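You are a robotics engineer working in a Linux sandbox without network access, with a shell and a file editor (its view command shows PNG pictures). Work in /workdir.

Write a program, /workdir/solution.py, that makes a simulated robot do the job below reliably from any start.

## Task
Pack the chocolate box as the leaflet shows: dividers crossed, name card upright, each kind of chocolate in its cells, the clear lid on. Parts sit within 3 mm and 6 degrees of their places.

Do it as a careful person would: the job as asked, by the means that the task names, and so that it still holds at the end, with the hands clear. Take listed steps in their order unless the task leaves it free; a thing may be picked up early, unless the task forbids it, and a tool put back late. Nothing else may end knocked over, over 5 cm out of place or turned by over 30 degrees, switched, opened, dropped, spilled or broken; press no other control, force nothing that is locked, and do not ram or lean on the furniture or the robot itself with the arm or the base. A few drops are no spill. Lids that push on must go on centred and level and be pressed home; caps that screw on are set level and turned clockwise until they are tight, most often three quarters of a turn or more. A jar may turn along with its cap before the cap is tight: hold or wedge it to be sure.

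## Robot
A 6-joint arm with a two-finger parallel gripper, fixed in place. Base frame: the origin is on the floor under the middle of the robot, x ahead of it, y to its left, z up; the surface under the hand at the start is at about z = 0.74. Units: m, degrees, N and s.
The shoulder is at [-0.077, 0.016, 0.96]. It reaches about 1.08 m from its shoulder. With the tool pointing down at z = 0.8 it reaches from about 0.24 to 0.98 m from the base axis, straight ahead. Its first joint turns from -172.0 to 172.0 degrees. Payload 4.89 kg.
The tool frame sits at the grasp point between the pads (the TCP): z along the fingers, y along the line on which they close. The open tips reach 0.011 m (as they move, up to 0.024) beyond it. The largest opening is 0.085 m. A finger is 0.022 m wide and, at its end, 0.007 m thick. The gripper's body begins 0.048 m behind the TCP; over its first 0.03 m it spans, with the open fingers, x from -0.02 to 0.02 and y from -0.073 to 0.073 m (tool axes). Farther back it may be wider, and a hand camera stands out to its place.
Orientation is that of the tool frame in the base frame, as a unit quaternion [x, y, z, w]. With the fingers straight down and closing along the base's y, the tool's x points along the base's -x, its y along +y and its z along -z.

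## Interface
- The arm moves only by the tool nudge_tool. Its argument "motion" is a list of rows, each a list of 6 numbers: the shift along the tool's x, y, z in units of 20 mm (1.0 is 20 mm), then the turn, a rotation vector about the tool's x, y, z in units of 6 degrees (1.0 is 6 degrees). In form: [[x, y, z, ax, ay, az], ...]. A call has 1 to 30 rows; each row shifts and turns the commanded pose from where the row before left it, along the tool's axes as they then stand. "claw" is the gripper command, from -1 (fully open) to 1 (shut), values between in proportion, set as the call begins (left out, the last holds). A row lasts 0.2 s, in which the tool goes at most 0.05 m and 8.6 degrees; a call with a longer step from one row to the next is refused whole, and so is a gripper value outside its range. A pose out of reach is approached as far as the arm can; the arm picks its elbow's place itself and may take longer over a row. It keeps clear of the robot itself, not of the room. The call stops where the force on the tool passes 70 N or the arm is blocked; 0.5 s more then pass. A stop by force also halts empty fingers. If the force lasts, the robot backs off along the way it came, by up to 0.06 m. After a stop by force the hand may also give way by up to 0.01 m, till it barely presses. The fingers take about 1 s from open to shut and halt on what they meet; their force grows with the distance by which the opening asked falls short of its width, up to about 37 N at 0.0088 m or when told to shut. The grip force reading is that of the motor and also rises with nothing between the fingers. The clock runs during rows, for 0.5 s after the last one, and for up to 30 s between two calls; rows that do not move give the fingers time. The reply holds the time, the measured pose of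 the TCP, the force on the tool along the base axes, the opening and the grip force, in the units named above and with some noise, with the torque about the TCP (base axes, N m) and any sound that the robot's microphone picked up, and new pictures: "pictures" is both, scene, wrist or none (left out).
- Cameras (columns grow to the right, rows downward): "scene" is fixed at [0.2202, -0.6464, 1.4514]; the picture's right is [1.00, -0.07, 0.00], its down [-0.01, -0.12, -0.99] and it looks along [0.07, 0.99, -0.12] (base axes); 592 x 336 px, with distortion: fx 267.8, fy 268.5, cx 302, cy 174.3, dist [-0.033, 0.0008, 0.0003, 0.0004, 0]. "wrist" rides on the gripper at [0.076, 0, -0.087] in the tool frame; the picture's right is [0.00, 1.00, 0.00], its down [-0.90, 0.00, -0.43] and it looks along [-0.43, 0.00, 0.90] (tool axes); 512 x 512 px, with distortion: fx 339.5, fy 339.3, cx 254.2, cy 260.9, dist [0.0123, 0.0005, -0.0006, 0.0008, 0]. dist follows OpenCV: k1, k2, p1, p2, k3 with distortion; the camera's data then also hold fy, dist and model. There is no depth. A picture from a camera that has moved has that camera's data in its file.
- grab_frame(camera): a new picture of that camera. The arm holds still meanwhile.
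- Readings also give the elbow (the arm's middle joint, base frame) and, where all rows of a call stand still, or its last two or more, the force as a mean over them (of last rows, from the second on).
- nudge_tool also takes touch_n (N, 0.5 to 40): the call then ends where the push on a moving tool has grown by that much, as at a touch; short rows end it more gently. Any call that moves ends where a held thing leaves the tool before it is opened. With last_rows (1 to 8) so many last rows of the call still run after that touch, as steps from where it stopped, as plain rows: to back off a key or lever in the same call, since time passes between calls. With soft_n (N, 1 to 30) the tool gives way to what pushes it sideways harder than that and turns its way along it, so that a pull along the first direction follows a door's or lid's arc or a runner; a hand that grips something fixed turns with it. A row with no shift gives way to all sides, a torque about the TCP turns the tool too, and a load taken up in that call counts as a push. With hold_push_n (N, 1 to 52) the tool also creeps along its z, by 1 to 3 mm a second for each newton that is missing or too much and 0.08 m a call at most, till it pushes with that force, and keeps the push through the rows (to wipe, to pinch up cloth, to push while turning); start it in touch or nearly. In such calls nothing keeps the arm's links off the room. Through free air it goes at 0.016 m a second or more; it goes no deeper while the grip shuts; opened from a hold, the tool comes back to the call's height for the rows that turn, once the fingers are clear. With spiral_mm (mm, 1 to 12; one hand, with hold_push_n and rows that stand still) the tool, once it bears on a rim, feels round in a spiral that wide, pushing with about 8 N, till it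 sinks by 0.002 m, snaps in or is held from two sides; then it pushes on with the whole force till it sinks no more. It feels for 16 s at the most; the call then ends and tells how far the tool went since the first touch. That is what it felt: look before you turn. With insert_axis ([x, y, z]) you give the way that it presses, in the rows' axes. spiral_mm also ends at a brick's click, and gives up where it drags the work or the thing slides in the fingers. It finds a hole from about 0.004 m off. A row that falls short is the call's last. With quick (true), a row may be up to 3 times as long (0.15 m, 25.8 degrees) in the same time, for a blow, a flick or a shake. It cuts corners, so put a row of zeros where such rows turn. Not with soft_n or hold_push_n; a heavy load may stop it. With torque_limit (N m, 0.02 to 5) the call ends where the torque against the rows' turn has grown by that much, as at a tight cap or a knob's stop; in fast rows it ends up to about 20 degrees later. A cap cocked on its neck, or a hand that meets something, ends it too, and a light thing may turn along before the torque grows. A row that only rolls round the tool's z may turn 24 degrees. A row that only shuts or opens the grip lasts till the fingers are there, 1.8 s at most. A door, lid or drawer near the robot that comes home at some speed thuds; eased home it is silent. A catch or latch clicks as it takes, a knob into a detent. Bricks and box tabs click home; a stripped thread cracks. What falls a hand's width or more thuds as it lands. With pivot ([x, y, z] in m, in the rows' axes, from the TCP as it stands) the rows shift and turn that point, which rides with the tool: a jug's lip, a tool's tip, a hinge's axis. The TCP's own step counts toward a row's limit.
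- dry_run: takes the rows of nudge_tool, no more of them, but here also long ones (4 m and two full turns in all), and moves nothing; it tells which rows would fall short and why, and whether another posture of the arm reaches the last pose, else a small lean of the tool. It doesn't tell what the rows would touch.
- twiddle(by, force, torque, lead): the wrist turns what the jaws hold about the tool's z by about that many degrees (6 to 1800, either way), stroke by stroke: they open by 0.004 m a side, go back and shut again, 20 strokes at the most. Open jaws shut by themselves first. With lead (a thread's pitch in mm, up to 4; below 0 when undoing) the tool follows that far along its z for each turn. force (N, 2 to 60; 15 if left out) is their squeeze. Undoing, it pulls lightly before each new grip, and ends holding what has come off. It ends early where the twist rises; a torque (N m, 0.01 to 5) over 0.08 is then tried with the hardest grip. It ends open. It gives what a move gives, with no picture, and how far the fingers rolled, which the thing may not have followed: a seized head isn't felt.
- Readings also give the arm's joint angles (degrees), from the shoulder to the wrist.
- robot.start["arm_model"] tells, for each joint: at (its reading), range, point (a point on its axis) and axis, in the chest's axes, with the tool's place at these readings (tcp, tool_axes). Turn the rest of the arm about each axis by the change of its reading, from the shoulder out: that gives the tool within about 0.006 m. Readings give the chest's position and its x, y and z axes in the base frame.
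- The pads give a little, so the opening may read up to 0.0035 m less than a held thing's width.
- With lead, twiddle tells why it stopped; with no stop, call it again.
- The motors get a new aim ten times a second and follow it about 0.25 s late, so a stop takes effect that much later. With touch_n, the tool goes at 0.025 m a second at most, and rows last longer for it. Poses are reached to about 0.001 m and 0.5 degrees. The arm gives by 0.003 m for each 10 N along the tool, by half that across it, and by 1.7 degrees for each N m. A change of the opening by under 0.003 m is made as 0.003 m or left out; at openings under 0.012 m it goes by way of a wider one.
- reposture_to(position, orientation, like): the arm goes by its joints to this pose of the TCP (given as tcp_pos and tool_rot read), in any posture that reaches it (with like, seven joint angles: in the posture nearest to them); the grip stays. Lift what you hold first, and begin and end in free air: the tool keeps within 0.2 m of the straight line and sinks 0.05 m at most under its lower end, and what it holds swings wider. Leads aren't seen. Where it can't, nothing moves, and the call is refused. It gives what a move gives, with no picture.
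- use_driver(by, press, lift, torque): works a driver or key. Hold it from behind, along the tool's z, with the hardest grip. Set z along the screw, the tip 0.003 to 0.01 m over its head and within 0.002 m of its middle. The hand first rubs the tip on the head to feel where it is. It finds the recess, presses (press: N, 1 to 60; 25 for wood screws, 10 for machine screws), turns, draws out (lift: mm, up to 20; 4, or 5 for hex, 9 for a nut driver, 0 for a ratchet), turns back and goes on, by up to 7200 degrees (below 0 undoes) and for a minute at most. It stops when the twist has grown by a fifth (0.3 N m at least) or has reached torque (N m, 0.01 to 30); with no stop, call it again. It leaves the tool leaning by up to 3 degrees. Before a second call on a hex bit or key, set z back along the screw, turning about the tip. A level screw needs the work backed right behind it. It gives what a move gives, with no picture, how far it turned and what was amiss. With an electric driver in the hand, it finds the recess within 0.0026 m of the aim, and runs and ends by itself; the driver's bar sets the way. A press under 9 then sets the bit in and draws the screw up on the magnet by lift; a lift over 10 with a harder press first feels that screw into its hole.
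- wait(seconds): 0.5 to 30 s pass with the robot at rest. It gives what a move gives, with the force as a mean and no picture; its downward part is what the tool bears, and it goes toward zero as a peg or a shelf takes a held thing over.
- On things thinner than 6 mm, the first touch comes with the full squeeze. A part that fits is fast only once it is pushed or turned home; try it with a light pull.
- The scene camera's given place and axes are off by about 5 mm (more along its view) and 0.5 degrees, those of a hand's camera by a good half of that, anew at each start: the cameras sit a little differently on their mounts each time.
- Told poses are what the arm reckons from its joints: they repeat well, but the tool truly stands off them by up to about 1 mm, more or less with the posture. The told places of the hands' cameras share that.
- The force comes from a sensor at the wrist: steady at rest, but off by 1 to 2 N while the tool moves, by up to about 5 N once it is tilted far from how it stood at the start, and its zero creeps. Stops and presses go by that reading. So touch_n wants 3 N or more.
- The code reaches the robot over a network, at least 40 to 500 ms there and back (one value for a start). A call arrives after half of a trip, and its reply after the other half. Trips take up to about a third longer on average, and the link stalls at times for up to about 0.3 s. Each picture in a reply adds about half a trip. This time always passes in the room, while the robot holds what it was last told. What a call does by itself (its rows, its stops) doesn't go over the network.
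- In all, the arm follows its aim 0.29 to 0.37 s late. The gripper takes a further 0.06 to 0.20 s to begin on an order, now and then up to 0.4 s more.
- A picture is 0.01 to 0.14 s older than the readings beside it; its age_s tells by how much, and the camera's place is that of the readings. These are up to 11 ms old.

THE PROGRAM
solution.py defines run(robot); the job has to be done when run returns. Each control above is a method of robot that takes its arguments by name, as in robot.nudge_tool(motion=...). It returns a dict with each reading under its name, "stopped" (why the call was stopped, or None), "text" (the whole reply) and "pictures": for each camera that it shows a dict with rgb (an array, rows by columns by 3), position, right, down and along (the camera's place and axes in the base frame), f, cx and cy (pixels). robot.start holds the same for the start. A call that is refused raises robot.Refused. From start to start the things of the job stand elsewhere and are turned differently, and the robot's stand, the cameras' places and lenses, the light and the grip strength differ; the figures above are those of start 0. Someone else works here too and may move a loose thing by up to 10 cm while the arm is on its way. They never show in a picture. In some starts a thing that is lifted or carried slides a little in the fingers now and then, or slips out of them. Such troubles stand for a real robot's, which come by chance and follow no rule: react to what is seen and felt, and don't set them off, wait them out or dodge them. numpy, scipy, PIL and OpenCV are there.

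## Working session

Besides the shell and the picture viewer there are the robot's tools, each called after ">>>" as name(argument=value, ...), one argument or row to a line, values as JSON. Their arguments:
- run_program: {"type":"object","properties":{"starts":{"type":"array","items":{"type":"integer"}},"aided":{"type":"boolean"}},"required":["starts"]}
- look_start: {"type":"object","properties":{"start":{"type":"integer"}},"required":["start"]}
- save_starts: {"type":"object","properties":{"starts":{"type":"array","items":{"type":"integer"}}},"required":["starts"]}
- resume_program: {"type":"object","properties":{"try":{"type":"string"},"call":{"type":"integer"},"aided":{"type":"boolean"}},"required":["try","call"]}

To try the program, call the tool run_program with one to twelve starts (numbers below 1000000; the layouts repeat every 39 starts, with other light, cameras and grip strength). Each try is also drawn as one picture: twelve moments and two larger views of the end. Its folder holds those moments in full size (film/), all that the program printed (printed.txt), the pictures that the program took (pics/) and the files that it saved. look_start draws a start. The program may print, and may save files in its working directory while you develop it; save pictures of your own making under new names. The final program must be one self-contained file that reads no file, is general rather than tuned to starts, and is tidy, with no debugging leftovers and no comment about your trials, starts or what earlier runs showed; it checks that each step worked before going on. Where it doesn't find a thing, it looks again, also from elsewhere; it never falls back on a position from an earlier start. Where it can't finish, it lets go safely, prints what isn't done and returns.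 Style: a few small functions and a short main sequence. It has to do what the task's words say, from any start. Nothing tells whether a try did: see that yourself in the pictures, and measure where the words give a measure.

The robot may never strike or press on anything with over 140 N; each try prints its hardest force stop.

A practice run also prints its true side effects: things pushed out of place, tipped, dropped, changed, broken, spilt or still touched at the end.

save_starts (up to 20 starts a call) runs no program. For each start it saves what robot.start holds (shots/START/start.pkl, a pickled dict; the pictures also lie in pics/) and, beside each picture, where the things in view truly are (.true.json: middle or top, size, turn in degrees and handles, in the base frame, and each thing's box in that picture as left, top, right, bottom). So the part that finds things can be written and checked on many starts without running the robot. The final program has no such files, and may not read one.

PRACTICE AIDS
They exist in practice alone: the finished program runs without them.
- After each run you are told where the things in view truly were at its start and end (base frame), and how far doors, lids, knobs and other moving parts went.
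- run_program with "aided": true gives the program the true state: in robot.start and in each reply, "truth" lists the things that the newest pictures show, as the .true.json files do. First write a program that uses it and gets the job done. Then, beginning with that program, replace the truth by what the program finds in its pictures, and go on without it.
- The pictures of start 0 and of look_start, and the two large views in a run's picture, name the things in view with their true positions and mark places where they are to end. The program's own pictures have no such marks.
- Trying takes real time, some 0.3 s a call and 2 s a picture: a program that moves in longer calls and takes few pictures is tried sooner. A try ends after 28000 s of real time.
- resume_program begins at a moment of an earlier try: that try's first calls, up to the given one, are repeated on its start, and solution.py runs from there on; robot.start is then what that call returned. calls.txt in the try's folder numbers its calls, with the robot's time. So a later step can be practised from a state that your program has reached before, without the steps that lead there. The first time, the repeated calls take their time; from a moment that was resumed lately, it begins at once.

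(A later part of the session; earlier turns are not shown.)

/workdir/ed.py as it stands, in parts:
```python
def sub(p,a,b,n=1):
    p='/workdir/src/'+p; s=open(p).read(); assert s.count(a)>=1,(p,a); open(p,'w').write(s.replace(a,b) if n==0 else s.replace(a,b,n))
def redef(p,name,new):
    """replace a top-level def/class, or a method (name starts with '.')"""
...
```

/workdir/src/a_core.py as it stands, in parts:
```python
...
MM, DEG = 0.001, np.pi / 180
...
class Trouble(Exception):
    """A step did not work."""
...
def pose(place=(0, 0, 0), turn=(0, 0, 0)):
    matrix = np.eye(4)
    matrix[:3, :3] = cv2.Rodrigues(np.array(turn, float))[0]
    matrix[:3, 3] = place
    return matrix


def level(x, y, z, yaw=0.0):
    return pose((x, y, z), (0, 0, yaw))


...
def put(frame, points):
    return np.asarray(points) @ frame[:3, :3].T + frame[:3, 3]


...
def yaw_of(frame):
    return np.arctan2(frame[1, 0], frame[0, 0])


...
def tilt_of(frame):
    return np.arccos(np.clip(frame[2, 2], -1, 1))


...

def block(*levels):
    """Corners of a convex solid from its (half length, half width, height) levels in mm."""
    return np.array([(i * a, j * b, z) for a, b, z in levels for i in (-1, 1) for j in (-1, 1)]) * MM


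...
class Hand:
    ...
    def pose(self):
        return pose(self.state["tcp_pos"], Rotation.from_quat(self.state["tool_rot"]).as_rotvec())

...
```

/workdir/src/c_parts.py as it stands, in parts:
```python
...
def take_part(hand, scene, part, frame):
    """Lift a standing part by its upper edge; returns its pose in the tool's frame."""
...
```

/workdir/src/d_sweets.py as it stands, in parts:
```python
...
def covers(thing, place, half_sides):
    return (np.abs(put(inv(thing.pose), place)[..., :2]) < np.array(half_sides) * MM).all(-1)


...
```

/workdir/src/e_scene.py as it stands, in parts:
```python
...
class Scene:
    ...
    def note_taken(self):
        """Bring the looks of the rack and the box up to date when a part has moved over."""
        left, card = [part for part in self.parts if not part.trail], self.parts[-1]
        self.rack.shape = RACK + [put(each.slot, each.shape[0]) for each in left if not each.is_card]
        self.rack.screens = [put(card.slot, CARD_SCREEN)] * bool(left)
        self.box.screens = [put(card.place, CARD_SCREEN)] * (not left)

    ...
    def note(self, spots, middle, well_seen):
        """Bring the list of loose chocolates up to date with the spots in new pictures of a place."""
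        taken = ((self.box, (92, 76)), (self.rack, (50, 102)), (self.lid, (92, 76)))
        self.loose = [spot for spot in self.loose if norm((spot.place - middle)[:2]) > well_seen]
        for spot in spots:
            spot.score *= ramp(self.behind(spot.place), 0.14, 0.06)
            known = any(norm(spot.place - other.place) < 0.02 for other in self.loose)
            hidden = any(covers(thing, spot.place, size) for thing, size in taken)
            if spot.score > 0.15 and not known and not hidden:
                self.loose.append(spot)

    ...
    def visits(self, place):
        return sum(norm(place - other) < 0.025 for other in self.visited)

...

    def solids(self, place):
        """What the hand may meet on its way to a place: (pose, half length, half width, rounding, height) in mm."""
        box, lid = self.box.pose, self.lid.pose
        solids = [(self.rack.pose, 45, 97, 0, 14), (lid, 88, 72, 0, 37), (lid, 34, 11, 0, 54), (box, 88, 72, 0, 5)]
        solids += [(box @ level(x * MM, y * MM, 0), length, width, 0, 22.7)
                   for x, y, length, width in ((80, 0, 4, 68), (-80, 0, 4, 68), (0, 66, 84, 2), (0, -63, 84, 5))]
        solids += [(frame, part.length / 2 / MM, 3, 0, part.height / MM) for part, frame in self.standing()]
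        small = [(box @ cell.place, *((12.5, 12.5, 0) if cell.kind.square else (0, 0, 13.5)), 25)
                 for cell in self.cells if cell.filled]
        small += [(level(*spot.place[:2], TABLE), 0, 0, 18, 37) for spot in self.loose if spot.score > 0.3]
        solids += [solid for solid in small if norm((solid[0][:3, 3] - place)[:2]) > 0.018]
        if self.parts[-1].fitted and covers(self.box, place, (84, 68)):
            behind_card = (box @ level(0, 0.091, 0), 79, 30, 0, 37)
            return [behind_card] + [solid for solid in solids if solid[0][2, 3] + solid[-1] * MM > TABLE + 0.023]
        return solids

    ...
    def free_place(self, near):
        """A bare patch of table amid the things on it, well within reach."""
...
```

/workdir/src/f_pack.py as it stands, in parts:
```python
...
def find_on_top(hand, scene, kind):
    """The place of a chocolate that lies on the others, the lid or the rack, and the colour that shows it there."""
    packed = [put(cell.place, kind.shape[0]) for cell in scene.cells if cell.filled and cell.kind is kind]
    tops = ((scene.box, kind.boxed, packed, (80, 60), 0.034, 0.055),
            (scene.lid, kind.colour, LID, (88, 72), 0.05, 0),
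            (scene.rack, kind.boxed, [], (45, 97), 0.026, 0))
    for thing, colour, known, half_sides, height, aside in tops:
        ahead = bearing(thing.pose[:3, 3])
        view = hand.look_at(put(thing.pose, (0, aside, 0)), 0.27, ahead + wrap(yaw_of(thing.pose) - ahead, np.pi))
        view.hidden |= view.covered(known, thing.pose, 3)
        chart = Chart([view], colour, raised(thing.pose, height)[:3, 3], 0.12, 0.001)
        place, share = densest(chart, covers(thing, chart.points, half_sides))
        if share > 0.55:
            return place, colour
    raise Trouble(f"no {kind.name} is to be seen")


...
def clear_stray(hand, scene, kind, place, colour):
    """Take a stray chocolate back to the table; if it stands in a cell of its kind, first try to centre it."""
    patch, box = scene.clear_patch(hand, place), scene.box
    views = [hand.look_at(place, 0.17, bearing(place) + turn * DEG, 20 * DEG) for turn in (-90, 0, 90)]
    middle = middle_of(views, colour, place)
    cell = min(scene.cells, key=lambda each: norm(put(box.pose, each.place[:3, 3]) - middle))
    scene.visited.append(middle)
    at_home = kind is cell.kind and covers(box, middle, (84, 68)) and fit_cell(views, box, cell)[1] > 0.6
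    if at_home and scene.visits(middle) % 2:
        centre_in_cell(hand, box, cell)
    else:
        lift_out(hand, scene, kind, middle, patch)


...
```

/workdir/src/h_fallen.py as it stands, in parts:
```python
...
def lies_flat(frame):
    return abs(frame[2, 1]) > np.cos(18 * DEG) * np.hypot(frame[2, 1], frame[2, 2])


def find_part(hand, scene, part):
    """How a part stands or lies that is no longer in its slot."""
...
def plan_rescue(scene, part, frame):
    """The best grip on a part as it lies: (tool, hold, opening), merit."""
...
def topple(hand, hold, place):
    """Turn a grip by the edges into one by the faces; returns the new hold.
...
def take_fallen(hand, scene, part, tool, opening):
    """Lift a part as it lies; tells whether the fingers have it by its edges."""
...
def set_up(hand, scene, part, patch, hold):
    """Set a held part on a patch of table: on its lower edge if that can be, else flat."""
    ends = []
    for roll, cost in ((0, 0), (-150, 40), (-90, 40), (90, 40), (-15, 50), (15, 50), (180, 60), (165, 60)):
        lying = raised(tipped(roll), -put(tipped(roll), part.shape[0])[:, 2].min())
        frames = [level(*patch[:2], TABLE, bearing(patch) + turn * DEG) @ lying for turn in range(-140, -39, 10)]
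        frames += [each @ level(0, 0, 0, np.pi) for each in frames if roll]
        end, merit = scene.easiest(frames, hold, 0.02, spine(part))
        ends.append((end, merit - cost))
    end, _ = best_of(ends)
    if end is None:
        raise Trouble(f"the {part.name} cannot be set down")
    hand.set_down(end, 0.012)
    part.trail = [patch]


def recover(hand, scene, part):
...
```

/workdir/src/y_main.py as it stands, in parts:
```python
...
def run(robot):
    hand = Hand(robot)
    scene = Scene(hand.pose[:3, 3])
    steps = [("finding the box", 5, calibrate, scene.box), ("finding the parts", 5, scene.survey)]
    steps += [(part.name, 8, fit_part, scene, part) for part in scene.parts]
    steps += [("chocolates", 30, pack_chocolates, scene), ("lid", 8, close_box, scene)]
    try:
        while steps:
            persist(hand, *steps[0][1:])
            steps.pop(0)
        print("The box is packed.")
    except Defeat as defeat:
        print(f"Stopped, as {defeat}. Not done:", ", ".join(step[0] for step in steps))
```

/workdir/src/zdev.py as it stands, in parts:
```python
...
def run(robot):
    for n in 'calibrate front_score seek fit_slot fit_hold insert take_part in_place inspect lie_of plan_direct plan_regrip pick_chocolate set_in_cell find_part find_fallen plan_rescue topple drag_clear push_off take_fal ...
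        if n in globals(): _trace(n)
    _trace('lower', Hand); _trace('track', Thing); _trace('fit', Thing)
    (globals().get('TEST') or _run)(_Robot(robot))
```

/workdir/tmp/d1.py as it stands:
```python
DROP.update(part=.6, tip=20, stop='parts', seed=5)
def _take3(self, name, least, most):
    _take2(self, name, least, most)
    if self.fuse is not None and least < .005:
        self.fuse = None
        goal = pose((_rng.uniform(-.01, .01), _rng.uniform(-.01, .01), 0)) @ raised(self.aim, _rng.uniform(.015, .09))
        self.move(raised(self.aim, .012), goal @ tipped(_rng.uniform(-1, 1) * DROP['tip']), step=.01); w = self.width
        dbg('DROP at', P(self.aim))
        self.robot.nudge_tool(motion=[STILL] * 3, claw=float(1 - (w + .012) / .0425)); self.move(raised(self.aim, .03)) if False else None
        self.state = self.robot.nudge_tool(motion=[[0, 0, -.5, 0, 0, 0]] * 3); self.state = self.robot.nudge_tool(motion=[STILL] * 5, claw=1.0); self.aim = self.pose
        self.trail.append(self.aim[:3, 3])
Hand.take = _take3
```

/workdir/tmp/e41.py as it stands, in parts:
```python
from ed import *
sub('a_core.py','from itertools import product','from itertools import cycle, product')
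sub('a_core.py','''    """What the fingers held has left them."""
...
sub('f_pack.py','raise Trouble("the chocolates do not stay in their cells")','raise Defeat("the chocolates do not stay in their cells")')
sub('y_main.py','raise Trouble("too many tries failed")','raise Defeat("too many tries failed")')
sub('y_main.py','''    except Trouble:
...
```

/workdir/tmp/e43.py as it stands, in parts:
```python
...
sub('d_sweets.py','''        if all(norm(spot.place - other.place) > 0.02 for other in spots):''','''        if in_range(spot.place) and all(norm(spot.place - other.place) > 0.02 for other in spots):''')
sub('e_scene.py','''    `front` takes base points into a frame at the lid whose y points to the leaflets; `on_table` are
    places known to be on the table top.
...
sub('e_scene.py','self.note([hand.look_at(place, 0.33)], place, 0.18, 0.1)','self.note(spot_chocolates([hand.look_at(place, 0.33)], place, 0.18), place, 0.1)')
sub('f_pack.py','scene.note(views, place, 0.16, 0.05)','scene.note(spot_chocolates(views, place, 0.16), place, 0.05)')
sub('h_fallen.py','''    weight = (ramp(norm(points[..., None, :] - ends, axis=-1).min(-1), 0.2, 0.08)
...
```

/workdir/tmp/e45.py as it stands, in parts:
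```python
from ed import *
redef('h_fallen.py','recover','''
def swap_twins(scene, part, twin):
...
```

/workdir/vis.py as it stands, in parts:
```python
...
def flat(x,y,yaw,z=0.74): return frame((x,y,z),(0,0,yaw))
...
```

```bash
cd /workdir && cat src/d_sweets.py src/g_lid.py; cat tmp/lint.py; cat jv.py dv.py
```

```text
# ---------------------------------------------------------------- chocolates: seeing them

SLAB = 0.01
MIDDLE = pose((0, 0, 0.0105))


class Kind:
    """A kind of chocolate: its frame is at the middle of its base, and its sides are `straight` so far up.

    Its `colours` tell it from the table, along its outline, and from the box. `trim` is the colour and
    radius of its decoration, `top` the colour and shape by which it is checked in a cell.
    """

    def __init__(self, name, colours, body, straight, trim, top):
        self.name, self.shape, self.trim, self.top = f"{name} chocolate", [body], trim, top
        self.colour, self.edge, self.boxed = colours
        self.square = len(body) < 20
        self.size, self.straight = 2 * body[:, 0].max(), straight * MM

    def spun(self, frame):
        """The poses in which it fills the same space."""
        return [frame @ level(0, 0, 0, turn * DEG) for turn in range(0, 360, 90 if self.square else 15)]


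DARK = Kind("dark", (black, sombre, sooty), turned((13.3, 0), (13.4, 19.3), (12.2, 20.7)), 19.5,
            (berry, 7), (berry, turned((7, 21), (6.5, 24), (3, 27))))
MILK = Kind("milk", (brown, brown, tawny), block((12.4, 12.4, 0), (12.5, 12.5, 19.8), (11, 11, 21)), 19.5,
            (gold, 5), (gold, turned((5, 22), (4.3, 24.5))))
PINK = Kind("pink", (rosy, rosy, rosy), turned((13.4, 0), (13.6, 15), (8.5, 24.2)), 15,
            None, (rosy, turned((13.6, 14), (13.6, 15), (8.5, 24.2))))
WHITE = Kind("white", (cream, cream, pale), turned((13.4, 0), (13.5, 20), (12.8, 20.7)), 19.5,
             (berry, 8.7), (pale, turned((13.5, 15), (13.5, 20), (12.8, 20.7))))
KINDS = (DARK, MILK, PINK, WHITE)
PATTERN = [[DARK, WHITE, MILK, PINK], [MILK, DARK, DARK, MILK], [PINK, MILK, WHITE, DARK]]


class Cell:
    """A chocolate's place in the box; the rows are counted from the back."""

    def __init__(self, row, column):
        self.kind, self.filled = PATTERN[row][column], False
        self.place = level(-0.06 + 0.04 * column, 0.036 - 0.04 * row, FLOOR)


class Spot:
    """Where a loose chocolate seems to be, and how clearly it shows."""

    def __init__(self, kind, place, score):
        self.kind, self.place, self.score = kind, place, score


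def covers(thing, place, half_sides):
    return (np.abs(put(inv(thing.pose), place)[..., :2]) < np.array(half_sides) * MM).all(-1)


def spot_chocolates(views, middle, span):
    """Small patches of a chocolate's colour on a plain ground, the clearest first."""
    middle = np.r_[middle[:2], TABLE + 0.017]
    chart = Chart(views, plain, middle, span, 0.002)
    large = cv2.dilate(cv2.erode(1 - cv2.blur(chart.share, (5, 5)), disc(10)), disc(14))
    inside = (np.abs(chart.points - middle) < span - 0.015).all(-1)
    ground = ramp(chart.around(0.02, 0.032), 0.25, 0.55) * (1 - large) * inside
    peaks, spots = [], []
    for kind in KINDS:
        chart = Chart(views, kind.colour, middle, span, 0.002)
        share = chart.around(0, 0.012)
        score = (share - 1.5 * chart.around(0.021, 0.028)) * ground
        for at in map(tuple, np.argwhere((score > 0.2) & (score == cv2.dilate(score, disc(9))))):
            peaks.append((score[at] + share[at], Spot(kind, chart.points[at], score[at])))
    for _, spot in sorted(peaks, key=lambda each: -each[0]):
        if in_range(spot.place) and all(norm(spot.place - other.place) > 0.02 for other in spots):
            spots.append(spot)
    return spots


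def stands_free(views, spot):
    """Whether a spot is clear and has bare table all round it, as a print on a leaflet has not."""
    ring = Chart(views, bare, spot.place, 0.051).around(0.024, 0.048)
    return spot.score > 0.6 and ring[len(ring) // 2, len(ring) // 2] > 0.9


def trim_score(views, kind, frame):
    """From -1 to 1: whether the decoration shows wherever this pose turns the top to a camera."""
    if kind.trim is None:
        return 0.0
    colour, radius = kind.trim
    points, scores = put(frame, turned(*[(radius * part, 21.5) for part in (0.27, 0.6, 0.92)])), []
    for view in views:
        sight = view.camera[:3, 3] - points[0]
        share = np.percentile(colour(*tones(view.sample(view.pixels(points)[None]))), 85)
        scores.append(ramp(frame[:3, 2] @ sight / norm(sight), 0.05, 0.3) * (2 * share - 1))
    return np.mean(scores)


def lowest(kind, frame):
    return put(frame, kind.shape[0])[:, 2].min()


def fit_chocolate(views, kind, guess, tipping=0.0, reaches=(14, 8, 4, 3)):
    """A chocolate's pose near a guess, and how well it fits; `tipping` is how far its tilt may stray."""
    def place(numbers, _=None):
        return guess @ MIDDLE @ pose(numbers[:3], numbers[3:]) @ inv(MIDDLE)

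    spread = [0.008] * 3 + [tipping + 1e-6] * 2 + [0.3 if kind.square else 1e-6]
    numbers, match = fit(views, kind.shape, kind.edge, place, spread, reaches)
    frame = place(numbers)
    afloat = np.abs(lowest(kind, frame) - TABLE - np.array([0, SLAB])).min()
    return frame, match + 0.2 * trim_score(views, kind, frame) - 0.3 * ramp(afloat, 0.002, 0.006)


def lie_of(views, kind, place):
    """How the chocolate at about this place stands or lies, and how well that fits."""
    def guesses(tilt, turns):
        lying = pose(turn=(0, tilt * DEG, 0)) @ inv(MIDDLE)
        return [level(*place[:2], TABLE + 0.017, turn * DEG) @ lying for turn in turns]

    upright = best_of(fit_chocolate(views, kind, each) for each in guesses(0, (0, 30, 60) if kind.square else (0,)))
    if upright[1] > 0.95:
        return upright
    tipped = guesses(25, range(0, 360, 60)) + guesses(100, range(0, 360, 30)) + guesses(180, (0, 45))
    frame, match = best_of(fit_chocolate(views, kind, each, 0.3) for each in tipped)
    if tilt_of(frame) < 14 * DEG or match < upright[1] + 0.05:
        return upright
    if not kind.square:
        frame = frame @ level(0, 0, 0, np.arctan2(frame[2, 1], frame[2, 0]))
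    return frame, match
# ---------------------------------------------------------------- the lid

LID_SEAT = 0.005


def plan_lid(scene, goal):
    """The best grip on the lid's bow, by its knot or by its ends, for taking it to a goal: (hold, width)."""
    options = []
    for turn, width in ((0, 0.016), (np.pi, 0.016), (np.pi / 2, 0.068), (-np.pi / 2, 0.068)):
        for lean in np.arange(-32, 33, 8) * DEG:
            hold = holding(0.039 + 0.011 * abs(np.sin(lean)), turn, lean, width)
            ends = [raised(scene.lid.pose @ inv(hold), 0.03), raised(handiest(goal, hold), 0.03)]
            overhang = scene.overhang(put(ends[0], hand_points(width)), scene.lid.pose[:3, 3]).max()
            if all(map(reachable, ends)):
                cost = 12 * abs(lean) + 40 * overhang + 20 * width + 0.5 * max(map(roll_of, ends))
                options.append(((hold, width), -cost))
    if not options:
        raise Trouble("the lid is out of reach")
    return best_of(options)[0]


def take_lid(hand, scene, goal):
    """Lift the lid by its bow; returns its pose in the tool's frame."""
    lid = scene.lid
    hold, width = plan_lid(scene, goal)
    hand.grip(width + 0.012)
    for height in (0.06, 0.025):
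        hand.travel(within_reach(raised(lid.pose @ inv(hold), height)))
        lid.pose, match = lid.fit([hand.look()], lid.pose, 0.002, (10, 5, 3))
        if match < 0.5:
            raise Trouble("the lid has moved")
    if hand.lower(lid.pose @ inv(hold), 5) > 0.005:
        raise Trouble("the fingers met something at the lid")
    hand.take("lid's bow", width - 0.005, width + 0.005)
    lid.trail, hold = hand.trail, inv(hand.pose) @ lid.pose
    hand.rise(0.05)
    view = hand.look()
    return inv(view.tool) @ lid.fit([view], view.tool @ hold, 0.002, (10, 5, 3))[0]


def put_lid_on(hand, scene, hold):
    """Lower the lid over the box, trying a little to the sides if it meets a wall, and press it home."""
    box = scene.box
    home = handiest(raised(box.pose, LID_SEAT), hold) @ hold
    hand.travel(within_reach(raised(home @ inv(hold), 0.045)))
    seen, match = box.fit([hand.look()], box.pose, 0.0007, (6, 3, 3))
    if match < 0.45 or norm((seen - box.pose)[:3, 3]) > 0.005:
        raise Trouble("the box has moved")
    for x, y in ((0, 0), (1.5, 0), (-1.5, 0), (0, 1.5), (0, -1.5)):
        tool = home @ level(x * MM, y * MM, 0) @ inv(hold)
        hand.move(raised(tool, 0.034), step=0.005)
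        if hand.lower(raised(tool, -0.003), 6, 0.002) < 0.009:
            hand.press(20)
            return hand.let_go(0.012)
        hand.move(raised(tool, 0.034), step=0.005)
    raise Trouble("the lid does not go down")


def lid_is_on(hand, scene):
    """Whether the ribbon lies level and square over the box, at the height of a lid that is home."""
    hand.grip(0.085)
    home = raised(scene.box.pose, LID_SEAT)
    place = raised(home, 0.04)[:3, 3]
    views = [hand.look_at(place, 0.2, bearing(place) + turn * DEG, 32 * DEG) for turn in (-70, 0, 70)]
    frame, match = fit_free(views, LID, scarlet, home)
    misses = put(inv(home) @ frame, LID[0]) - LID[0]
    return match > 0.55 and np.abs(misses[:, 2]).max() < 0.002 and np.abs(misses[:, :2]).max() < 0.005


def recover_lid(hand, scene):
    """Find the lid after a failed try; if it lies on the box or against it, put it back where it was at first."""
    lid = scene.lid
    guesses = [raised(tipped(roll), height) for height in (0, 0.025) for roll in (0, -12, 12)]
    lid.pose, _ = find_fallen(hand, scene, lid, (scarlet, scarlet, [LID], 0.05), guesses)
    if lid.pose[2, 3] > TABLE + 0.003:
        hand.set_down(handiest(lid.first, take_lid(hand, scene, lid.first)), 0.008)
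        lid.pose = lid.first
    lid.pose, lid.trail = level(*lid.pose[:2, 3], TABLE, yaw_of(lid.pose)), []


def close_box(hand, scene):
    if scene.lid.trail:
        recover_lid(hand, scene)
    pack_chocolates(hand, scene)
    seek(hand, scene.lid)
    put_lid_on(hand, scene, take_lid(hand, scene, raised(scene.box.pose, LID_SEAT)))
    if not lid_is_on(hand, scene):
        raise Trouble("the lid is not on")
import ast,builtins,re,collections
src=open('/workdir/solution.py').read(); t=ast.parse(src)
names=collections.Counter(n.id for n in ast.walk(t) if isinstance(n,ast.Name) and isinstance(n.ctx,ast.Load))
attrs=collections.Counter(n.attr for n in ast.walk(t) if isinstance(n,ast.Attribute) and isinstance(n.ctx,ast.Load))
top=set()
for n in t.body:
    if isinstance(n,(ast.FunctionDef,ast.ClassDef)): top.add(n.name)
    elif isinstance(n,ast.Assign): top|={x.id for y in n.targets for x in ast.walk(y) if isinstance(x,ast.Name)}
    elif isinstance(n,(ast.Import,ast.ImportFrom)): top|={a.asname or a.name for a in n.names}
print('unused top',[x for x in top if not names[x]])
for c in [n for n in t.body if isinstance(n,ast.ClassDef)]:
    print(c.name,'unused',[m.name for m in c.body if isinstance(m,ast.FunctionDef) and not attrs[m.name] and m.name[0]!='_'],
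      {a.attr for a in ast.walk(c) if isinstance(a,ast.Attribute) and isinstance(a.ctx,ast.Store) and not attrs[a.attr]})
for f in [n for n in ast.walk(t) if isinstance(n,ast.FunctionDef)]:
    st={x.id for x in ast.walk(f) if isinstance(x,ast.Name) and isinstance(x.ctx,ast.Store)}|{a.arg for x in ast.walk(f) if isinstance(x,ast.arguments) for a in x.args+x.kwonlyargs+[y for y in (x.vararg,x.kwarg) if y]}|{x.name for x in ast.walk(f) if isinstance(x,(ast.FunctionDef,ast.ExceptHandler)) and x is not f}
    ld={x.id for x in ast.walk(f) if isinstance(x,ast.Name) and isinstance(x.ctx,ast.Load)}
    un=st-ld-{'_','self',None}
    if f.args.args and [a.arg for a in f.args.args]==['red','yellow','light']: un=set()
    und=ld-st-top-set(dir(builtins))
    if un or (und and f in t.body): print(f.name,'unused',un,'undefined',und)
    if f.end_lineno-f.lineno>22: print('long',f.name,f.end_lineno-f.lineno+1)
print(sum(isinstance(n,ast.FunctionDef) for n in ast.walk(t)),'functions')
# views from a run's json files (no dev meta): python jv.py RUN cols scale first last [step]
from dv import *
import json
CAM=pose((0.076,0,-0.087)); CAM[:3,:3]=np.array([[0,1,0],[-.9,0,-.43],[-.43,0,.9]]).T; CAM[:3,:3]=Rotation.from_matrix(CAM[:3,:3]).as_matrix()
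def files(run): return sorted(glob.glob(rd(run)+'/pics/*_wrist.png'),key=lambda f:int(os.path.basename(f).split('_')[0]))
def num(f): return int(os.path.basename(f).split('_')[0])
def J(run,n,mount=np.eye(4),width=.085):
    f=[x for x in files(run) if num(x)==n][0]; pic=json.load(open(f[:-3]+'json')); rgb=cv2.imread(f)[...,::-1]
    v=View(dict(pic,rgb=rgb),mount); v=View(dict(pic,rgb=rgb),mount,v.told@inv(CAM),width); v.bgr=rgb[...,::-1].copy(); v.n=n; v.by=''; return v
if __name__=='__main__':
    run=sys.argv[1]; a,b=int(sys.argv[4]),int(sys.argv[5]); st=int(sys.argv[6]) if len(sys.argv)>6 else 1
    mont([lab(J(run,num(f))) for f in files(run) if a<=num(f)<=b][::st],'/workdir/tmp/m.png',int(sys.argv[2]),float(sys.argv[3]))
import pickle,numpy as np,cv2,time,glob,sys,os
from mm import mont
from col import truth
for _f in sorted(glob.glob('/workdir/src/[a-x]_*.py')): exec(compile(open(_f).read(),_f,'exec'))
def r3(x, k=1000, n=1): return np.round(np.array(x) * k, n).tolist()
def P(f): return f"{r3(f[:3,3])} yaw {yaw_of(f)/DEG:.2f} tilt {np.degrees(np.arccos(np.clip(f[2,2],-1,1))):.1f}"
def rd(run):
    return run if os.path.isdir(run) else sorted(glob.glob(f'/workdir/runs/*{run}'))[-1]
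def metas(run):
    M=pickle.load(open(rd(run)+'/meta.pkl','rb'))
    F=sorted(glob.glob(rd(run)+'/pics/*_wrist.png'),key=lambda f:int(os.path.basename(f).split('_')[0]))
    for m,f in zip(M,F[len(F)-len(M):]): m['file']=f
    return M
def V(run,m,mount=None):
    if isinstance(m,int): m=[x for x in metas(run) if x['n']==m][0]
    rgb=cv2.imread(m['file'])[...,::-1]
    v=View(dict(m['pic'],rgb=rgb),m['mount'] if mount is None else mount,m['tool'],m['width']); v.bgr=rgb[...,::-1].copy(); v.n=m['n']; v.by=m['by']; return v
def draw(v,shape,frame,col=(0,255,0),k=1,im=None):
    im=cv2.resize(v.bgr,None,fx=k,fy=k,interpolation=cv2.INTER_CUBIC) if im is None else im
    pts,_=silhouette(v,shape,frame)
    for p in v.pixels(put(frame,pts)): cv2.circle(im,tuple(np.int32(np.round((p+.5)*k-.5))),0 if k<2 else 1,col,-1)
    return im
def lab(v,im=None):
    im=v.bgr.copy() if im is None else im; cv2.putText(im,f'{v.n} {v.by}',(4,16),0,.55,(0,255,255),1); return im
if __name__=='__main__':
    run=sys.argv[1]; ns=[int(x) for x in sys.argv[4:]] or [m['n'] for m in metas(run)]
    mont([lab(V(run,n)) for n in ns],'/workdir/tmp/m.png',int(sys.argv[2]),float(sys.argv[3]))
```

```bash
cd /workdir && export PYTHONPATH=$PYTHONPATH:.:tmp && cat > tmp/e46.py <<'EOF'
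from ed import *
sub('h_fallen.py','''    """Set a held part on a patch of table: on its lower edge if that can be, else flat."""''','''    """Set a held part on a patch of table, on its lower edge if that can be, else flat; returns its pose."""''')
sub('h_fallen.py','''    part.trail = [patch]
''','''    part.trail = [patch]
    return end @ hold
''')
redef('h_fallen.py','recover','''
def stand_aside(hand, scene, part):
    """Stand a part from the rack on the table, to make room at one that has fallen beside it."""
    frame = scene.rack.pose @ part.slot
    patch = scene.free_place(frame[:3, 3])
    frame = set_up(hand, scene, part, patch, take_part(hand, scene, part, frame))
    part.slot, part.trail = inv(scene.rack.pose) @ frame, []
    scene.note_taken()


def recover(hand, scene, part):
    """Find a part that has left its slot and set it on its lower edge if it has fallen; returns its pose."""
    for _ in range(6):
        frame = find_part(hand, scene, part)
        (tool, hold, opening), merit = plan_rescue(scene, part, frame)
        central, place = abs(hold[0, 3]) < 0.006, put(frame, (0, 0, 0.008))
        if tilt_of(frame) < 9 * DEG and abs(frame[2, 0]) < 0.02 and central:
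            return level(*place - (0, 0, 0.008), yaw_of(frame))
        on_rack, neighbours = covers(scene.rack.pose, place, (45, 92)), scene.beside(place)
        if merit < -5 and on_rack and neighbours:
            stand_aside(hand, scene, neighbours[0])
        elif merit < -5 - 4 * scene.visits(place) and abs(frame[2, 1]) > 0.5 and not on_rack:
            scene.visited.append(place)
            (drag_clear if lies_flat(frame) else push_off)(hand, scene, part, frame)
        else:
            patch = scene.free_place(place)
            if take_fallen(hand, scene, part, tool, opening) and central:
                hold = topple(hand, hold, patch)
            set_up(hand, scene, part, patch, hold)
    raise Trouble(f"the {part.name} will not stand")
''')
sub('d_sweets.py','''def covers(thing, place, half_sides):
    return (np.abs(put(inv(thing.pose), place)[..., :2]) < np.array(half_sides) * MM).all(-1)


''','')
sub('a_core.py','''def block(*levels):''','''def covers(frame, place, half_sides):
    """Whether a place lies within a rectangle round a frame, whose half sides are in mm."""
    return (np.abs(put(inv(frame), place)[..., :2]) < np.array(half_sides) * MM).all(-1)


def block(*levels):''')
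sub('e_scene.py','covers(thing, spot','covers(thing.pose, spot')
sub('e_scene.py','covers(self.box, place','covers(self.box.pose, place')
sub('f_pack.py','covers(thing, chart','covers(thing.pose, chart')
sub('f_pack.py','covers(box, middle','covers(box.pose, middle')
sub('e_scene.py','''    def solids(self, place):''','''    def beside(self, place):
        """The parts that stand in the rack right beside a place."""
        return [part for part in self.parts if not part.trail and covers(self.rack.pose @ part.slot, place, (80, 34))]

    def solids(self, place):''')
sub('y_main.py','(part.name, 8, fit_part','(part.name, 12, fit_part')
sub('zdev.py','take_fallen set_up','take_fallen set_up stand_aside')
EOF
python tmp/e46.py && grep -n "covers(" src/*.py && python build.py tmp/drop.py tmp/d1.py
```

```text
src/a_core.py:82:def covers(frame, place, half_sides):
src/e_scene.py:65:            hidden = any(covers(thing.pose, spot.place, size) for thing, size in taken)
src/e_scene.py:89:        return [part for part in self.parts if not part.trail and covers(self.rack.pose @ part.slot, place, (80, 34))]
src/e_scene.py:102:        if self.parts[-1].fitted and covers(self.box.pose, place, (84, 68)):
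src/f_pack.py:152:        place, share = densest(chart, covers(thing.pose, chart.points, half_sides))
src/f_pack.py:207:    at_home = kind is cell.kind and covers(box.pose, middle, (84, 68)) and fit_cell(views, box, cell)[1] > 0.6
src/h_fallen.py:222:        on_rack, neighbours = covers(scene.rack.pose, place, (45, 92)), scene.beside(place)
1854 lines
```

>>> run_program(
  starts=[59,60,56,40,47,48,49,50],
)

```text
start 59: the program ran to its end; ended at 993 s after 442 calls; force stops 0; side effects: none; picture: runs/038_start59/film.png
truly, at the start (base frame, m): chocolate box middle [0.562, 0.244, 0.751], turned 132.0 degrees; long divider middle [0.472, 0.491, 0.756], turned -29.0 degrees; long divider middle [0.487, 0.519, 0.756], turned -29.0 degrees; short divider middle [0.503, 0.547, 0.756], turned -29.0 degrees; short divider middle [0.518, 0.576, 0.756], turned -29.0 degrees; short divider middle [0.534, 0.604, 0.756], turned -29.0 degrees; name card middle [0.549, 0.632, 0.764], turned -29.0 degrees; dark chocolate middle [0.975, 0.037, 0.754], turned 175.0 degrees; dark chocolate middle [0.759, 0.321, 0.753], turned -133.0 degrees; dark chocolate middle [0.743, 0.089, 0.754], turned -70.0 degrees; dark chocolate middle [0.676, 0.101, 0.754], turned 87.0 degrees; milk chocolate middle [0.786, 0.508, 0.751], turned -38.0 degrees; milk chocolate middle [0.867, 0.007, 0.751], turned -95.0 degrees; milk chocolate middle [0.889, 0.258, 0.761], turned 96.0 degrees; milk chocolate middle [1.035, 0.243, 0.751], turned -137.0 degrees; pink chocolate middle [0.872, 0.324, 0.757], turned 75.0 degrees
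truly, at the end (base frame, m): chocolate box middle [0.563, 0.244, 0.751], turned 132.0 degrees; long divider middle [0.551, 0.233, 0.753], turned -48.0 degrees; long divider middle [0.581, 0.261, 0.753], turned -48.0 degrees; short divider middle [0.566, 0.247, 0.753], turned 42.0 degrees; short divider middle [0.593, 0.217, 0.753], turned 43.0 degrees; short divider middle [0.539, 0.276, 0.753], turned 43.0 degrees; name card middle [0.517, 0.202, 0.761], turned 132.0 degrees; dark chocolate middle [0.975, 0.037, 0.754], turned 175.0 degrees; dark chocolate middle [0.759, 0.321, 0.753], turned -133.0 degrees; dark chocolate middle [0.743, 0.089, 0.754], turned -70.0 degrees; dark chocolate middle [0.676, 0.101, 0.754], turned 87.0 degrees; milk chocolate middle [0.786, 0.508, 0.751], turned -38.0 degrees; milk chocolate middle [0.867, 0.007, 0.751], turned -95.0 degrees; milk chocolate middle [0.889, 0.258, 0.761], turned 96.0 degrees; milk chocolate middle [1.035, 0.243, 0.751], turned -137.0 degrees; pink chocolate middle [0.872, 0.324, 0.757], turned 75.0 degrees
Trying again: it slipped out of the fingers
Trying again: it slipped out of the fingers
Trying again: it slipped out of the fingers
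Trying again: it slipped out of the fingers
The box is packed.

start 60: the program ran to its end; ended at 1950 s after 866 calls; force stops 0; side effects: none; picture: runs/038_start60/film.png
truly, at the start (base frame, m): chocolate box middle [0.291, 0.706, 0.751], turned 5.0 degrees; long divider middle [0.073, 0.695, 0.756], turned 2.0 degrees; long divider middle [0.072, 0.727, 0.756], turned 2.0 degrees; short divider middle [0.071, 0.759, 0.756], turned 2.0 degrees; short divider middle [0.07, 0.791, 0.756], turned 2.0 degrees; short divider middle [0.069, 0.823, 0.756], turned 2.0 degrees; name card middle [0.068, 0.855, 0.764], turned 2.0 degrees; dark chocolate middle [0.379, 0.524, 0.754], turned -19.0 degrees; dark chocolate middle [0.574, 0.788, 0.764], turned -160.0 degrees; dark chocolate middle [0.625, 0.833, 0.754], turned -167.0 degrees; dark chocolate middle [0.603, 0.689, 0.764], turned 15.0 degrees; milk chocolate middle [0.568, 0.637, 0.761], turned 138.0 degrees; milk chocolate middle [0.507, 0.624, 0.761], turned -12.0 degrees; milk chocolate middle [0.37, 0.592, 0.751], turned -135.0 degrees; milk chocolate middle [0.436, 0.506, 0.751], turned 53.0 degrees; pink chocolate middle [0.719, 0.641, 0.752], turned 67.0 degrees
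truly, at the end (base frame, m): chocolate box middle [0.291, 0.705, 0.751], turned 5.0 degrees; long divider middle [0.289, 0.722, 0.753], turned 5.0 degrees; long divider middle [0.293, 0.682, 0.753], turned 5.0 degrees; short divider middle [0.251, 0.698, 0.753], turned 96.0 degrees; short divider middle [0.078, 0.834, 0.761], turned 2.0 degrees; name card middle [0.068, 0.856, 0.764], turned 2.0 degrees; dark chocolate middle [0.379, 0.524, 0.754], turned -19.0 degrees; dark chocolate middle [0.603, 0.689, 0.764], turned 15.0 degrees; milk chocolate middle [0.568, 0.637, 0.761], turned 138.0 degrees; milk chocolate middle [0.507, 0.624, 0.761], turned -12.0 degrees; milk chocolate middle [0.37, 0.592, 0.751], turned -135.0 degrees; milk chocolate middle [0.436, 0.506, 0.751], turned 53.0 degrees; pink chocolate middle [0.478, 0.776, 0.762], turned -66.0 degrees; white chocolate middle [0.639, 0.498, 0.75], turned -9.0 degrees; white chocolate middle [0.527, 0.719, 0.76], turned -178.0 degrees; clear lid middle [0.32, 0.88, 0.767], turned 0.0 degrees
Trying again: it slipped out of the fingers
Trying again: it slipped out of the fingers
Trying again: it slipped out of the fingers
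Trying again: it slipped out of the fingers
Trying again: the long divider is not between the fingers
Trying again: it slipped out of the fingers
Trying again: it slipped out of the fingers
Trying again: the fingers met something at the short divider
Trying again: the fingers met something at the short divider
Trying again: the fingers met something at the short divider
Trying again: the fingers met something at the short divider
Trying again: the fingers met something at the short divider
Trying again: the fingers met something at the short divider
Trying again: the fingers met something at the short divider
Trying again: the fingers met something at the short divider
Trying again: the fingers met something at the short divider
Trying again: the fingers met something at the short divider
Trying again: the fingers met something at the short divider
Stopped, as too many tries failed. Not done: short divider, name card, chocolates, lid

start 56: the program ran to its end; ended at 794 s after 381 calls; force stops 0; side effects: none; picture: runs/038_start56/film.png
truly, at the start (base frame, m): chocolate box middle [0.442, 0.433, 0.751], turned -154.0 degrees; long divider middle [0.278, 0.612, 0.756], turned -59.0 degrees; long divider middle [0.306, 0.628, 0.756], turned -59.0 degrees; short divider middle [0.333, 0.644, 0.756], turned -59.0 degrees; short divider middle [0.361, 0.66, 0.756], turned -59.0 degrees; short divider middle [0.388, 0.677, 0.756], turned -59.0 degrees; name card middle [0.416, 0.693, 0.764], turned -59.0 degrees; dark chocolate middle [0.767, 0.314, 0.764], turned -145.0 degrees; dark chocolate middle [0.7, 0.52, 0.754], turned -129.0 degrees; dark chocolate middle [0.797, 0.27, 0.758], turned -128.0 degrees; dark chocolate middle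 [0.752, 0.175, 0.754], turned -168.0 degrees; milk chocolate middle [0.933, 0.33, 0.751], turned -30.0 degrees; milk chocolate middle [0.847, 0.227, 0.751], turned -48.0 degrees; milk chocolate middle [0.848, 0.407, 0.751], turned -101.0 degrees; milk chocolate middle [0.568, 0.299, 0.751], turned -85.0 degrees; pink chocolate middle [0.655, 0.407, 0.762], turned 140.0 degrees
truly, at the end (base frame, m): chocolate box middle [0.442, 0.432, 0.751], turned -154.0 degrees; long divider middle [0.45, 0.418, 0.753], turned -154.0 degrees; long divider middle [0.432, 0.454, 0.753], turned -154.0 degrees; short divider middle [0.441, 0.436, 0.753], turned -64.0 degrees; short divider middle [0.477, 0.454, 0.753], turned -64.0 degrees; short divider middle [0.406, 0.418, 0.753], turned -64.0 degrees; name card middle [0.47, 0.377, 0.761], turned -154.0 degrees; dark chocolate middle [0.767, 0.314, 0.764], turned -145.0 degrees; dark chocolate middle [0.7, 0.52, 0.754], turned -129.0 degrees; dark chocolate middle [0.797, 0.27, 0.758], turned -128.0 degrees; milk chocolate middle [0.933, 0.33, 0.751], turned -30.0 degrees; milk chocolate middle [0.847, 0.227, 0.751], turned -48.0 degrees; milk chocolate middle [0.848, 0.407, 0.751], turned -101.0 degrees; milk chocolate middle [0.568, 0.299, 0.751], turned -85.0 degrees; pink chocolate middle [0.655, 0.407, 0.762], turned 140.0 degrees; white chocolate middle [0.728, 0.374, 0.76], turned -28.0 degrees
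Trying again: it slipped out of the fingers
Trying again: it slipped out of the fingers
Trying again: it slipped out of the fingers
Trying again: it slipped out of the fingers
The box is packed.

start 40: the program ran to its end; ended at 1328 s after 572 calls; force stops 0; side effects: none; picture: runs/038_start40/film.png
truly, at the start (base frame, m): chocolate box middle [0.68, 0.227, 0.751], turned 0.0 degrees; long divider middle [0.697, 0.483, 0.756], turned -93.0 degrees; long divider middle [0.729, 0.481, 0.756], turned -93.0 degrees; short divider middle [0.761, 0.48, 0.756], turned -93.0 degrees; short divider middle [0.793, 0.478, 0.756], turned -93.0 degrees; short divider middle [0.825, 0.476, 0.756], turned -93.0 degrees; name card middle [0.857, 0.474, 0.764], turned -93.0 degrees; dark chocolate middle [0.845, 0.154, 0.754], turned -141.0 degrees; dark chocolate middle [0.82, 0.073, 0.764], turned 14.0 degrees; dark chocolate middle [0.84, -0.043, 0.764], turned 127.0 degrees; dark chocolate middle [0.897, -0.09, 0.758], turned -117.0 degrees; milk chocolate middle [0.681, 0.108, 0.751], turned 56.0 degrees; milk chocolate middle [0.612, 0.056, 0.751], turned -114.0 degrees; milk chocolate middle [0.795, -0.197, 0.751], turned -10.0 degrees; milk chocolate middle [0.733, -0.173, 0.751], turned 152.0 degrees; pink chocolate middle [0.77, 0.338, 0.752], turned 65.0 degrees
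truly, at the end (base frame, m): chocolate box middle [0.68, 0.227, 0.751], turned 0.0 degrees; long divider middle [0.679, 0.243, 0.753], turned -180.0 degrees; long divider middle [0.679, 0.203, 0.753], turned -180.0 degrees; short divider middle [0.68, 0.223, 0.753], turned -90.0 degrees; short divider middle [0.64, 0.223, 0.753], turned -90.0 degrees; short divider middle [0.719, 0.224, 0.753], turned -90.0 degrees; name card middle [0.679, 0.289, 0.761], turned -179.0 degrees; dark chocolate middle [0.845, 0.154, 0.754], turned -141.0 degrees; dark chocolate middle [0.82, 0.073, 0.764], turned 14.0 degrees; dark chocolate middle [0.84, -0.043, 0.764], turned 127.0 degrees; dark chocolate middle [0.897, -0.09, 0.758], turned -117.0 degrees; milk chocolate middle [0.681, 0.108, 0.751], turned 56.0 degrees; milk chocolate middle [0.612, 0.056, 0.751], turned -114.0 degrees; milk chocolate middle [0.795, -0.197, 0.751], turned -10.0 degrees; milk chocolate middle [0.733, -0.173, 0.751], turned 152.0 degrees; pink chocolate middle [0.77, 0.338, 0.752], turned 65.0 degrees
Trying again: it slipped out of the fingers
Trying again: the long divider is not between the fingers
Trying again: it slipped out of the fingers
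Trying again: it slipped out of the fingers
Trying again: it slipped out of the fingers
Trying again: it slipped out of the fingers
Trying again: it slipped out of the fingers
The box is packed.

start 47: the program ran to its end; ended at 1192 s after 516 calls; force stops 0; side effects: none; picture: runs/038_start47/film.png
truly, at the start (base frame, m): chocolate box middle [0.262, 0.599, 0.751], turned 0.0 degrees; long divider middle [0.071, 0.573, 0.756], turned -1.0 degrees; long divider middle [0.072, 0.605, 0.756], turned -1.0 degrees; short divider middle [0.072, 0.637, 0.756], turned -1.0 degrees; short divider middle [0.073, 0.669, 0.756], turned -1.0 degrees; short divider middle [0.073, 0.701, 0.756], turned -1.0 degrees; name card middle [0.074, 0.733, 0.764], turned -1.0 degrees; dark chocolate middle [0.625, 0.778, 0.754], turned -92.0 degrees; dark chocolate middle [0.568, 0.449, 0.754], turned -164.0 degrees; dark chocolate middle [0.276, 0.452, 0.754], turned 45.0 degrees; dark chocolate middle [0.442, 0.731, 0.754], turned 103.0 degrees; milk chocolate middle [0.464, 0.586, 0.761], turned 83.0 degrees; milk chocolate middle [0.319, 0.371, 0.751], turned -135.0 degrees; milk chocolate middle [0.515, 0.462, 0.751], turned 80.0 degrees; milk chocolate middle [0.516, 0.77, 0.751], turned -76.0 degrees; pink chocolate middle [0.584, 0.571, 0.762], turned 120.0 degrees
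truly, at the end (base frame, m): chocolate box middle [0.261, 0.599, 0.751], turned 0.0 degrees; long divider middle [0.261, 0.615, 0.753], turned 0.0 degrees; long divider middle [0.261, 0.575, 0.753], turned 0.0 degrees; short divider middle [0.262, 0.595, 0.753], turned -90.0 degrees; short divider middle [0.221, 0.595, 0.753], turned 90.0 degrees; short divider middle [0.301, 0.595, 0.753], turned 90.0 degrees; name card middle [0.261, 0.661, 0.761], turned 0.0 degrees; dark chocolate middle [0.625, 0.778, 0.754], turned -92.0 degrees; dark chocolate middle [0.276, 0.452, 0.754], turned 45.0 degrees; dark chocolate middle [0.442, 0.731, 0.754], turned 103.0 degrees; milk chocolate middle [0.464, 0.586, 0.761], turned 83.0 degrees; milk chocolate middle [0.319, 0.371, 0.751], turned -135.0 degrees; milk chocolate middle [0.516, 0.77, 0.751], turned -76.0 degrees; pink chocolate middle [0.584, 0.571, 0.762], turned 120.0 degrees; pink chocolate middle [0.585, 0.627, 0.762], turned 26.0 degrees; white chocolate middle [0.385, 0.486, 0.75], turned 94.0 degrees
Trying again: it slipped out of the fingers
Trying again: it slipped out of the fingers
Trying again: it slipped out of the fingers
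Trying again: it slipped out of the fingers
Trying again: it slipped out of the fingers
The box is packed.

start 48: the program ran to its end; ended at 1308 s after 621 calls; force stops 0; side effects: none; picture: runs/038_start48/film.png
truly, at the start (base frame, m): chocolate box middle [0.326, 0.596, 0.751], turned 1.0 degrees; long divider middle [0.119, 0.453, 0.756], turned 20.0 degrees; long divider middle [0.108, 0.484, 0.756], turned 20.0 degrees; short divider middle [0.097, 0.514, 0.756], turned 20.0 degrees; short divider middle [0.086, 0.544, 0.756], turned 20.0 degrees; short divider middle [0.076, 0.574, 0.756], turned 20.0 degrees; name card middle [0.065, 0.604, 0.764], turned 20.0 degrees; dark chocolate middle [0.258, 0.401, 0.754], turned 41.0 degrees; dark chocolate middle [0.502, 0.451, 0.754], turned -9.0 degrees; dark chocolate middle [0.755, 0.678, 0.754], turned -67.0 degrees; dark chocolate middle [0.467, 0.601, 0.764], turned -95.0 degrees; milk chocolate middle [0.208, 0.727, 0.751], turned -90.0 degrees; milk chocolate middle [0.685, 0.492, 0.751], turned -147.0 degrees; milk chocolate middle [0.506, 0.765, 0.751], turned -131.0 degrees; milk chocolate middle [0.445, 0.538, 0.761], turned -177.0 degrees; pink chocolate middle [0.596, 0.534, 0.762], turned -174.0 degrees
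truly, at the end (base frame, m): chocolate box middle [0.326, 0.596, 0.751], turned 1.0 degrees; long divider middle [0.326, 0.613, 0.753], turned 1.0 degrees; long divider middle [0.327, 0.573, 0.753], turned -179.0 degrees; short divider middle [0.327, 0.592, 0.753], turned 91.0 degrees; short divider middle [0.286, 0.592, 0.753], turned 92.0 degrees; short divider middle [0.366, 0.594, 0.753], turned 91.0 degrees; name card middle [0.325, 0.658, 0.761], turned -179.0 degrees; dark chocolate middle [0.258, 0.401, 0.754], turned 41.0 degrees; dark chocolate middle [0.502, 0.451, 0.754], turned -9.0 degrees; dark chocolate middle [0.467, 0.601, 0.764], turned -95.0 degrees; milk chocolate middle [0.208, 0.727, 0.751], turned -90.0 degrees; milk chocolate middle [0.506, 0.765, 0.751], turned -131.0 degrees; milk chocolate middle [0.445, 0.538, 0.761], turned -177.0 degrees; pink chocolate middle [0.596, 0.534, 0.762], turned -174.0 degrees; white chocolate middle [0.52, 0.538, 0.76], turned 147.0 degrees; clear lid middle [0.355, 0.792, 0.767], turned 3.0 degrees
Trying again: it slipped out of the fingers
Trying again: it slipped out of the fingers
Trying again: it slipped out of the fingers
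Trying again: it slipped out of the fingers
Trying again: it slipped out of the fingers
Trying again: the short divider is not between the fingers
Trying again: it slipped out of the fingers
Trying again: it slipped out of the fingers
Trying again: it slipped out of the fingers
The box is packed.

start 49: the program ran to its end; ended at 799 s after 373 calls; force stops 0; side effects: none; picture: runs/038_start49/film.png
truly, at the start (base frame, m): chocolate box middle [0.347, 0.46, 0.751], turned -170.0 degrees; long divider middle [0.075, 0.517, 0.756], turned -29.0 degrees; long divider middle [0.09, 0.545, 0.756], turned -29.0 degrees; short divider middle [0.106, 0.573, 0.756], turned -29.0 degrees; short divider middle [0.121, 0.601, 0.756], turned -29.0 degrees; short divider middle [0.137, 0.629, 0.756], turned -29.0 degrees; name card middle [0.152, 0.657, 0.764], turned -29.0 degrees; dark chocolate middle [0.749, 0.657, 0.754], turned 117.0 degrees; dark chocolate middle [0.527, 0.66, 0.764], turned 10.0 degrees; dark chocolate middle [0.656, 0.592, 0.764], turned 58.0 degrees; dark chocolate middle [0.617, 0.402, 0.754], turned 65.0 degrees; milk chocolate middle [0.234, 0.76, 0.751], turned -62.0 degrees; milk chocolate middle [0.578, 0.759, 0.751], turned 1.0 degrees; milk chocolate middle [0.613, 0.499, 0.751], turned -114.0 degrees; milk chocolate middle [0.482, 0.364, 0.751], turned -62.0 degrees; pink chocolate middle [0.414, 0.799, 0.752], turned 176.0 degrees
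truly, at the end (base frame, m): chocolate box middle [0.348, 0.459, 0.751], turned -169.0 degrees; long divider middle [0.351, 0.443, 0.753], turned -169.0 degrees; long divider middle [0.344, 0.483, 0.753], turned -169.0 degrees; short divider middle [0.347, 0.463, 0.753], turned -79.0 degrees; short divider middle [0.387, 0.471, 0.753], turned -79.0 degrees; short divider middle [0.309, 0.455, 0.753], turned -79.0 degrees; name card middle [0.359, 0.398, 0.761], turned -170.0 degrees; dark chocolate middle [0.749, 0.657, 0.754], turned 117.0 degrees; dark chocolate middle [0.527, 0.66, 0.764], turned 10.0 degrees; dark chocolate middle [0.656, 0.592, 0.764], turned 58.0 degrees; dark chocolate middle [0.617, 0.402, 0.754], turned 65.0 degrees; milk chocolate middle [0.234, 0.76, 0.751], turned -62.0 degrees; milk chocolate middle [0.578, 0.759, 0.751], turned 1.0 degrees; milk chocolate middle [0.613, 0.499, 0.751], turned -114.0 degrees; milk chocolate middle [0.482, 0.364, 0.751], turned -62.0 degrees; pink chocolate middle [0.414, 0.799, 0.752], turned 176.0 degrees
Trying again: it slipped out of the fingers
Trying again: it slipped out of the fingers
The box is packed.

start 50: the program ran to its end; ended at 759 s after 336 calls; force stops 0; side effects: none; picture: runs/038_start50/film.png
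truly, at the start (base frame, m): chocolate box middle [0.276, 0.598, 0.751], turned -4.0 degrees; long divider middle [0.012, 0.495, 0.756], turned -27.0 degrees; long divider middle [0.027, 0.523, 0.756], turned -27.0 degrees; short divider middle [0.041, 0.552, 0.756], turned -27.0 degrees; short divider middle [0.055, 0.58, 0.756], turned -27.0 degrees; short divider middle [0.07, 0.609, 0.756], turned -27.0 degrees; name card middle [0.084, 0.638, 0.764], turned -27.0 degrees; dark chocolate middle [0.509, 0.469, 0.754], turned -99.0 degrees; dark chocolate middle [0.545, 0.379, 0.754], turned 56.0 degrees; dark chocolate middle [0.471, 0.714, 0.754], turned -76.0 degrees; dark chocolate middle [0.684, 0.644, 0.754], turned 8.0 degrees; milk chocolate middle [0.395, 0.753, 0.751], turned -41.0 degrees; milk chocolate middle [0.68, 0.563, 0.751], turned 62.0 degrees; milk chocolate middle [0.449, 0.603, 0.761], turned 70.0 degrees; milk chocolate middle [0.404, 0.538, 0.761], turned 103.0 degrees; pink chocolate middle [0.401, 0.441, 0.752], turned -170.0 degrees
truly, at the end (base frame, m): chocolate box middle [0.277, 0.6, 0.751], turned -4.0 degrees; long divider middle [0.278, 0.616, 0.753], turned 176.0 degrees; long divider middle [0.275, 0.576, 0.753], turned 176.0 degrees; short divider middle [0.277, 0.596, 0.753], turned -94.0 degrees; short divider middle [0.237, 0.599, 0.753], turned -94.0 degrees; short divider middle [0.317, 0.594, 0.753], turned -94.0 degrees; name card middle [0.282, 0.661, 0.761], turned 176.0 degrees; dark chocolate middle [0.509, 0.469, 0.754], turned -99.0 degrees; dark chocolate middle [0.545, 0.379, 0.754], turned 56.0 degrees; dark chocolate middle [0.471, 0.714, 0.754], turned -76.0 degrees; dark chocolate middle [0.684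, 0.644, 0.754], turned 8.0 degrees; milk chocolate middle [0.395, 0.753, 0.751], turned -41.0 degrees; milk chocolate middle [0.68, 0.563, 0.751], turned 62.0 degrees; milk chocolate middle [0.449, 0.603, 0.761], turned 70.0 degrees; milk chocolate middle [0.404, 0.538, 0.761], turned 103.0 degrees; pink chocolate middle [0.401, 0.441, 0.752], turned -170.0 degrees
Trying again: it slipped out of the fingers
Trying again: it slipped out of the fingers
Trying again: it slipped out of the fingers
The box is packed.
```

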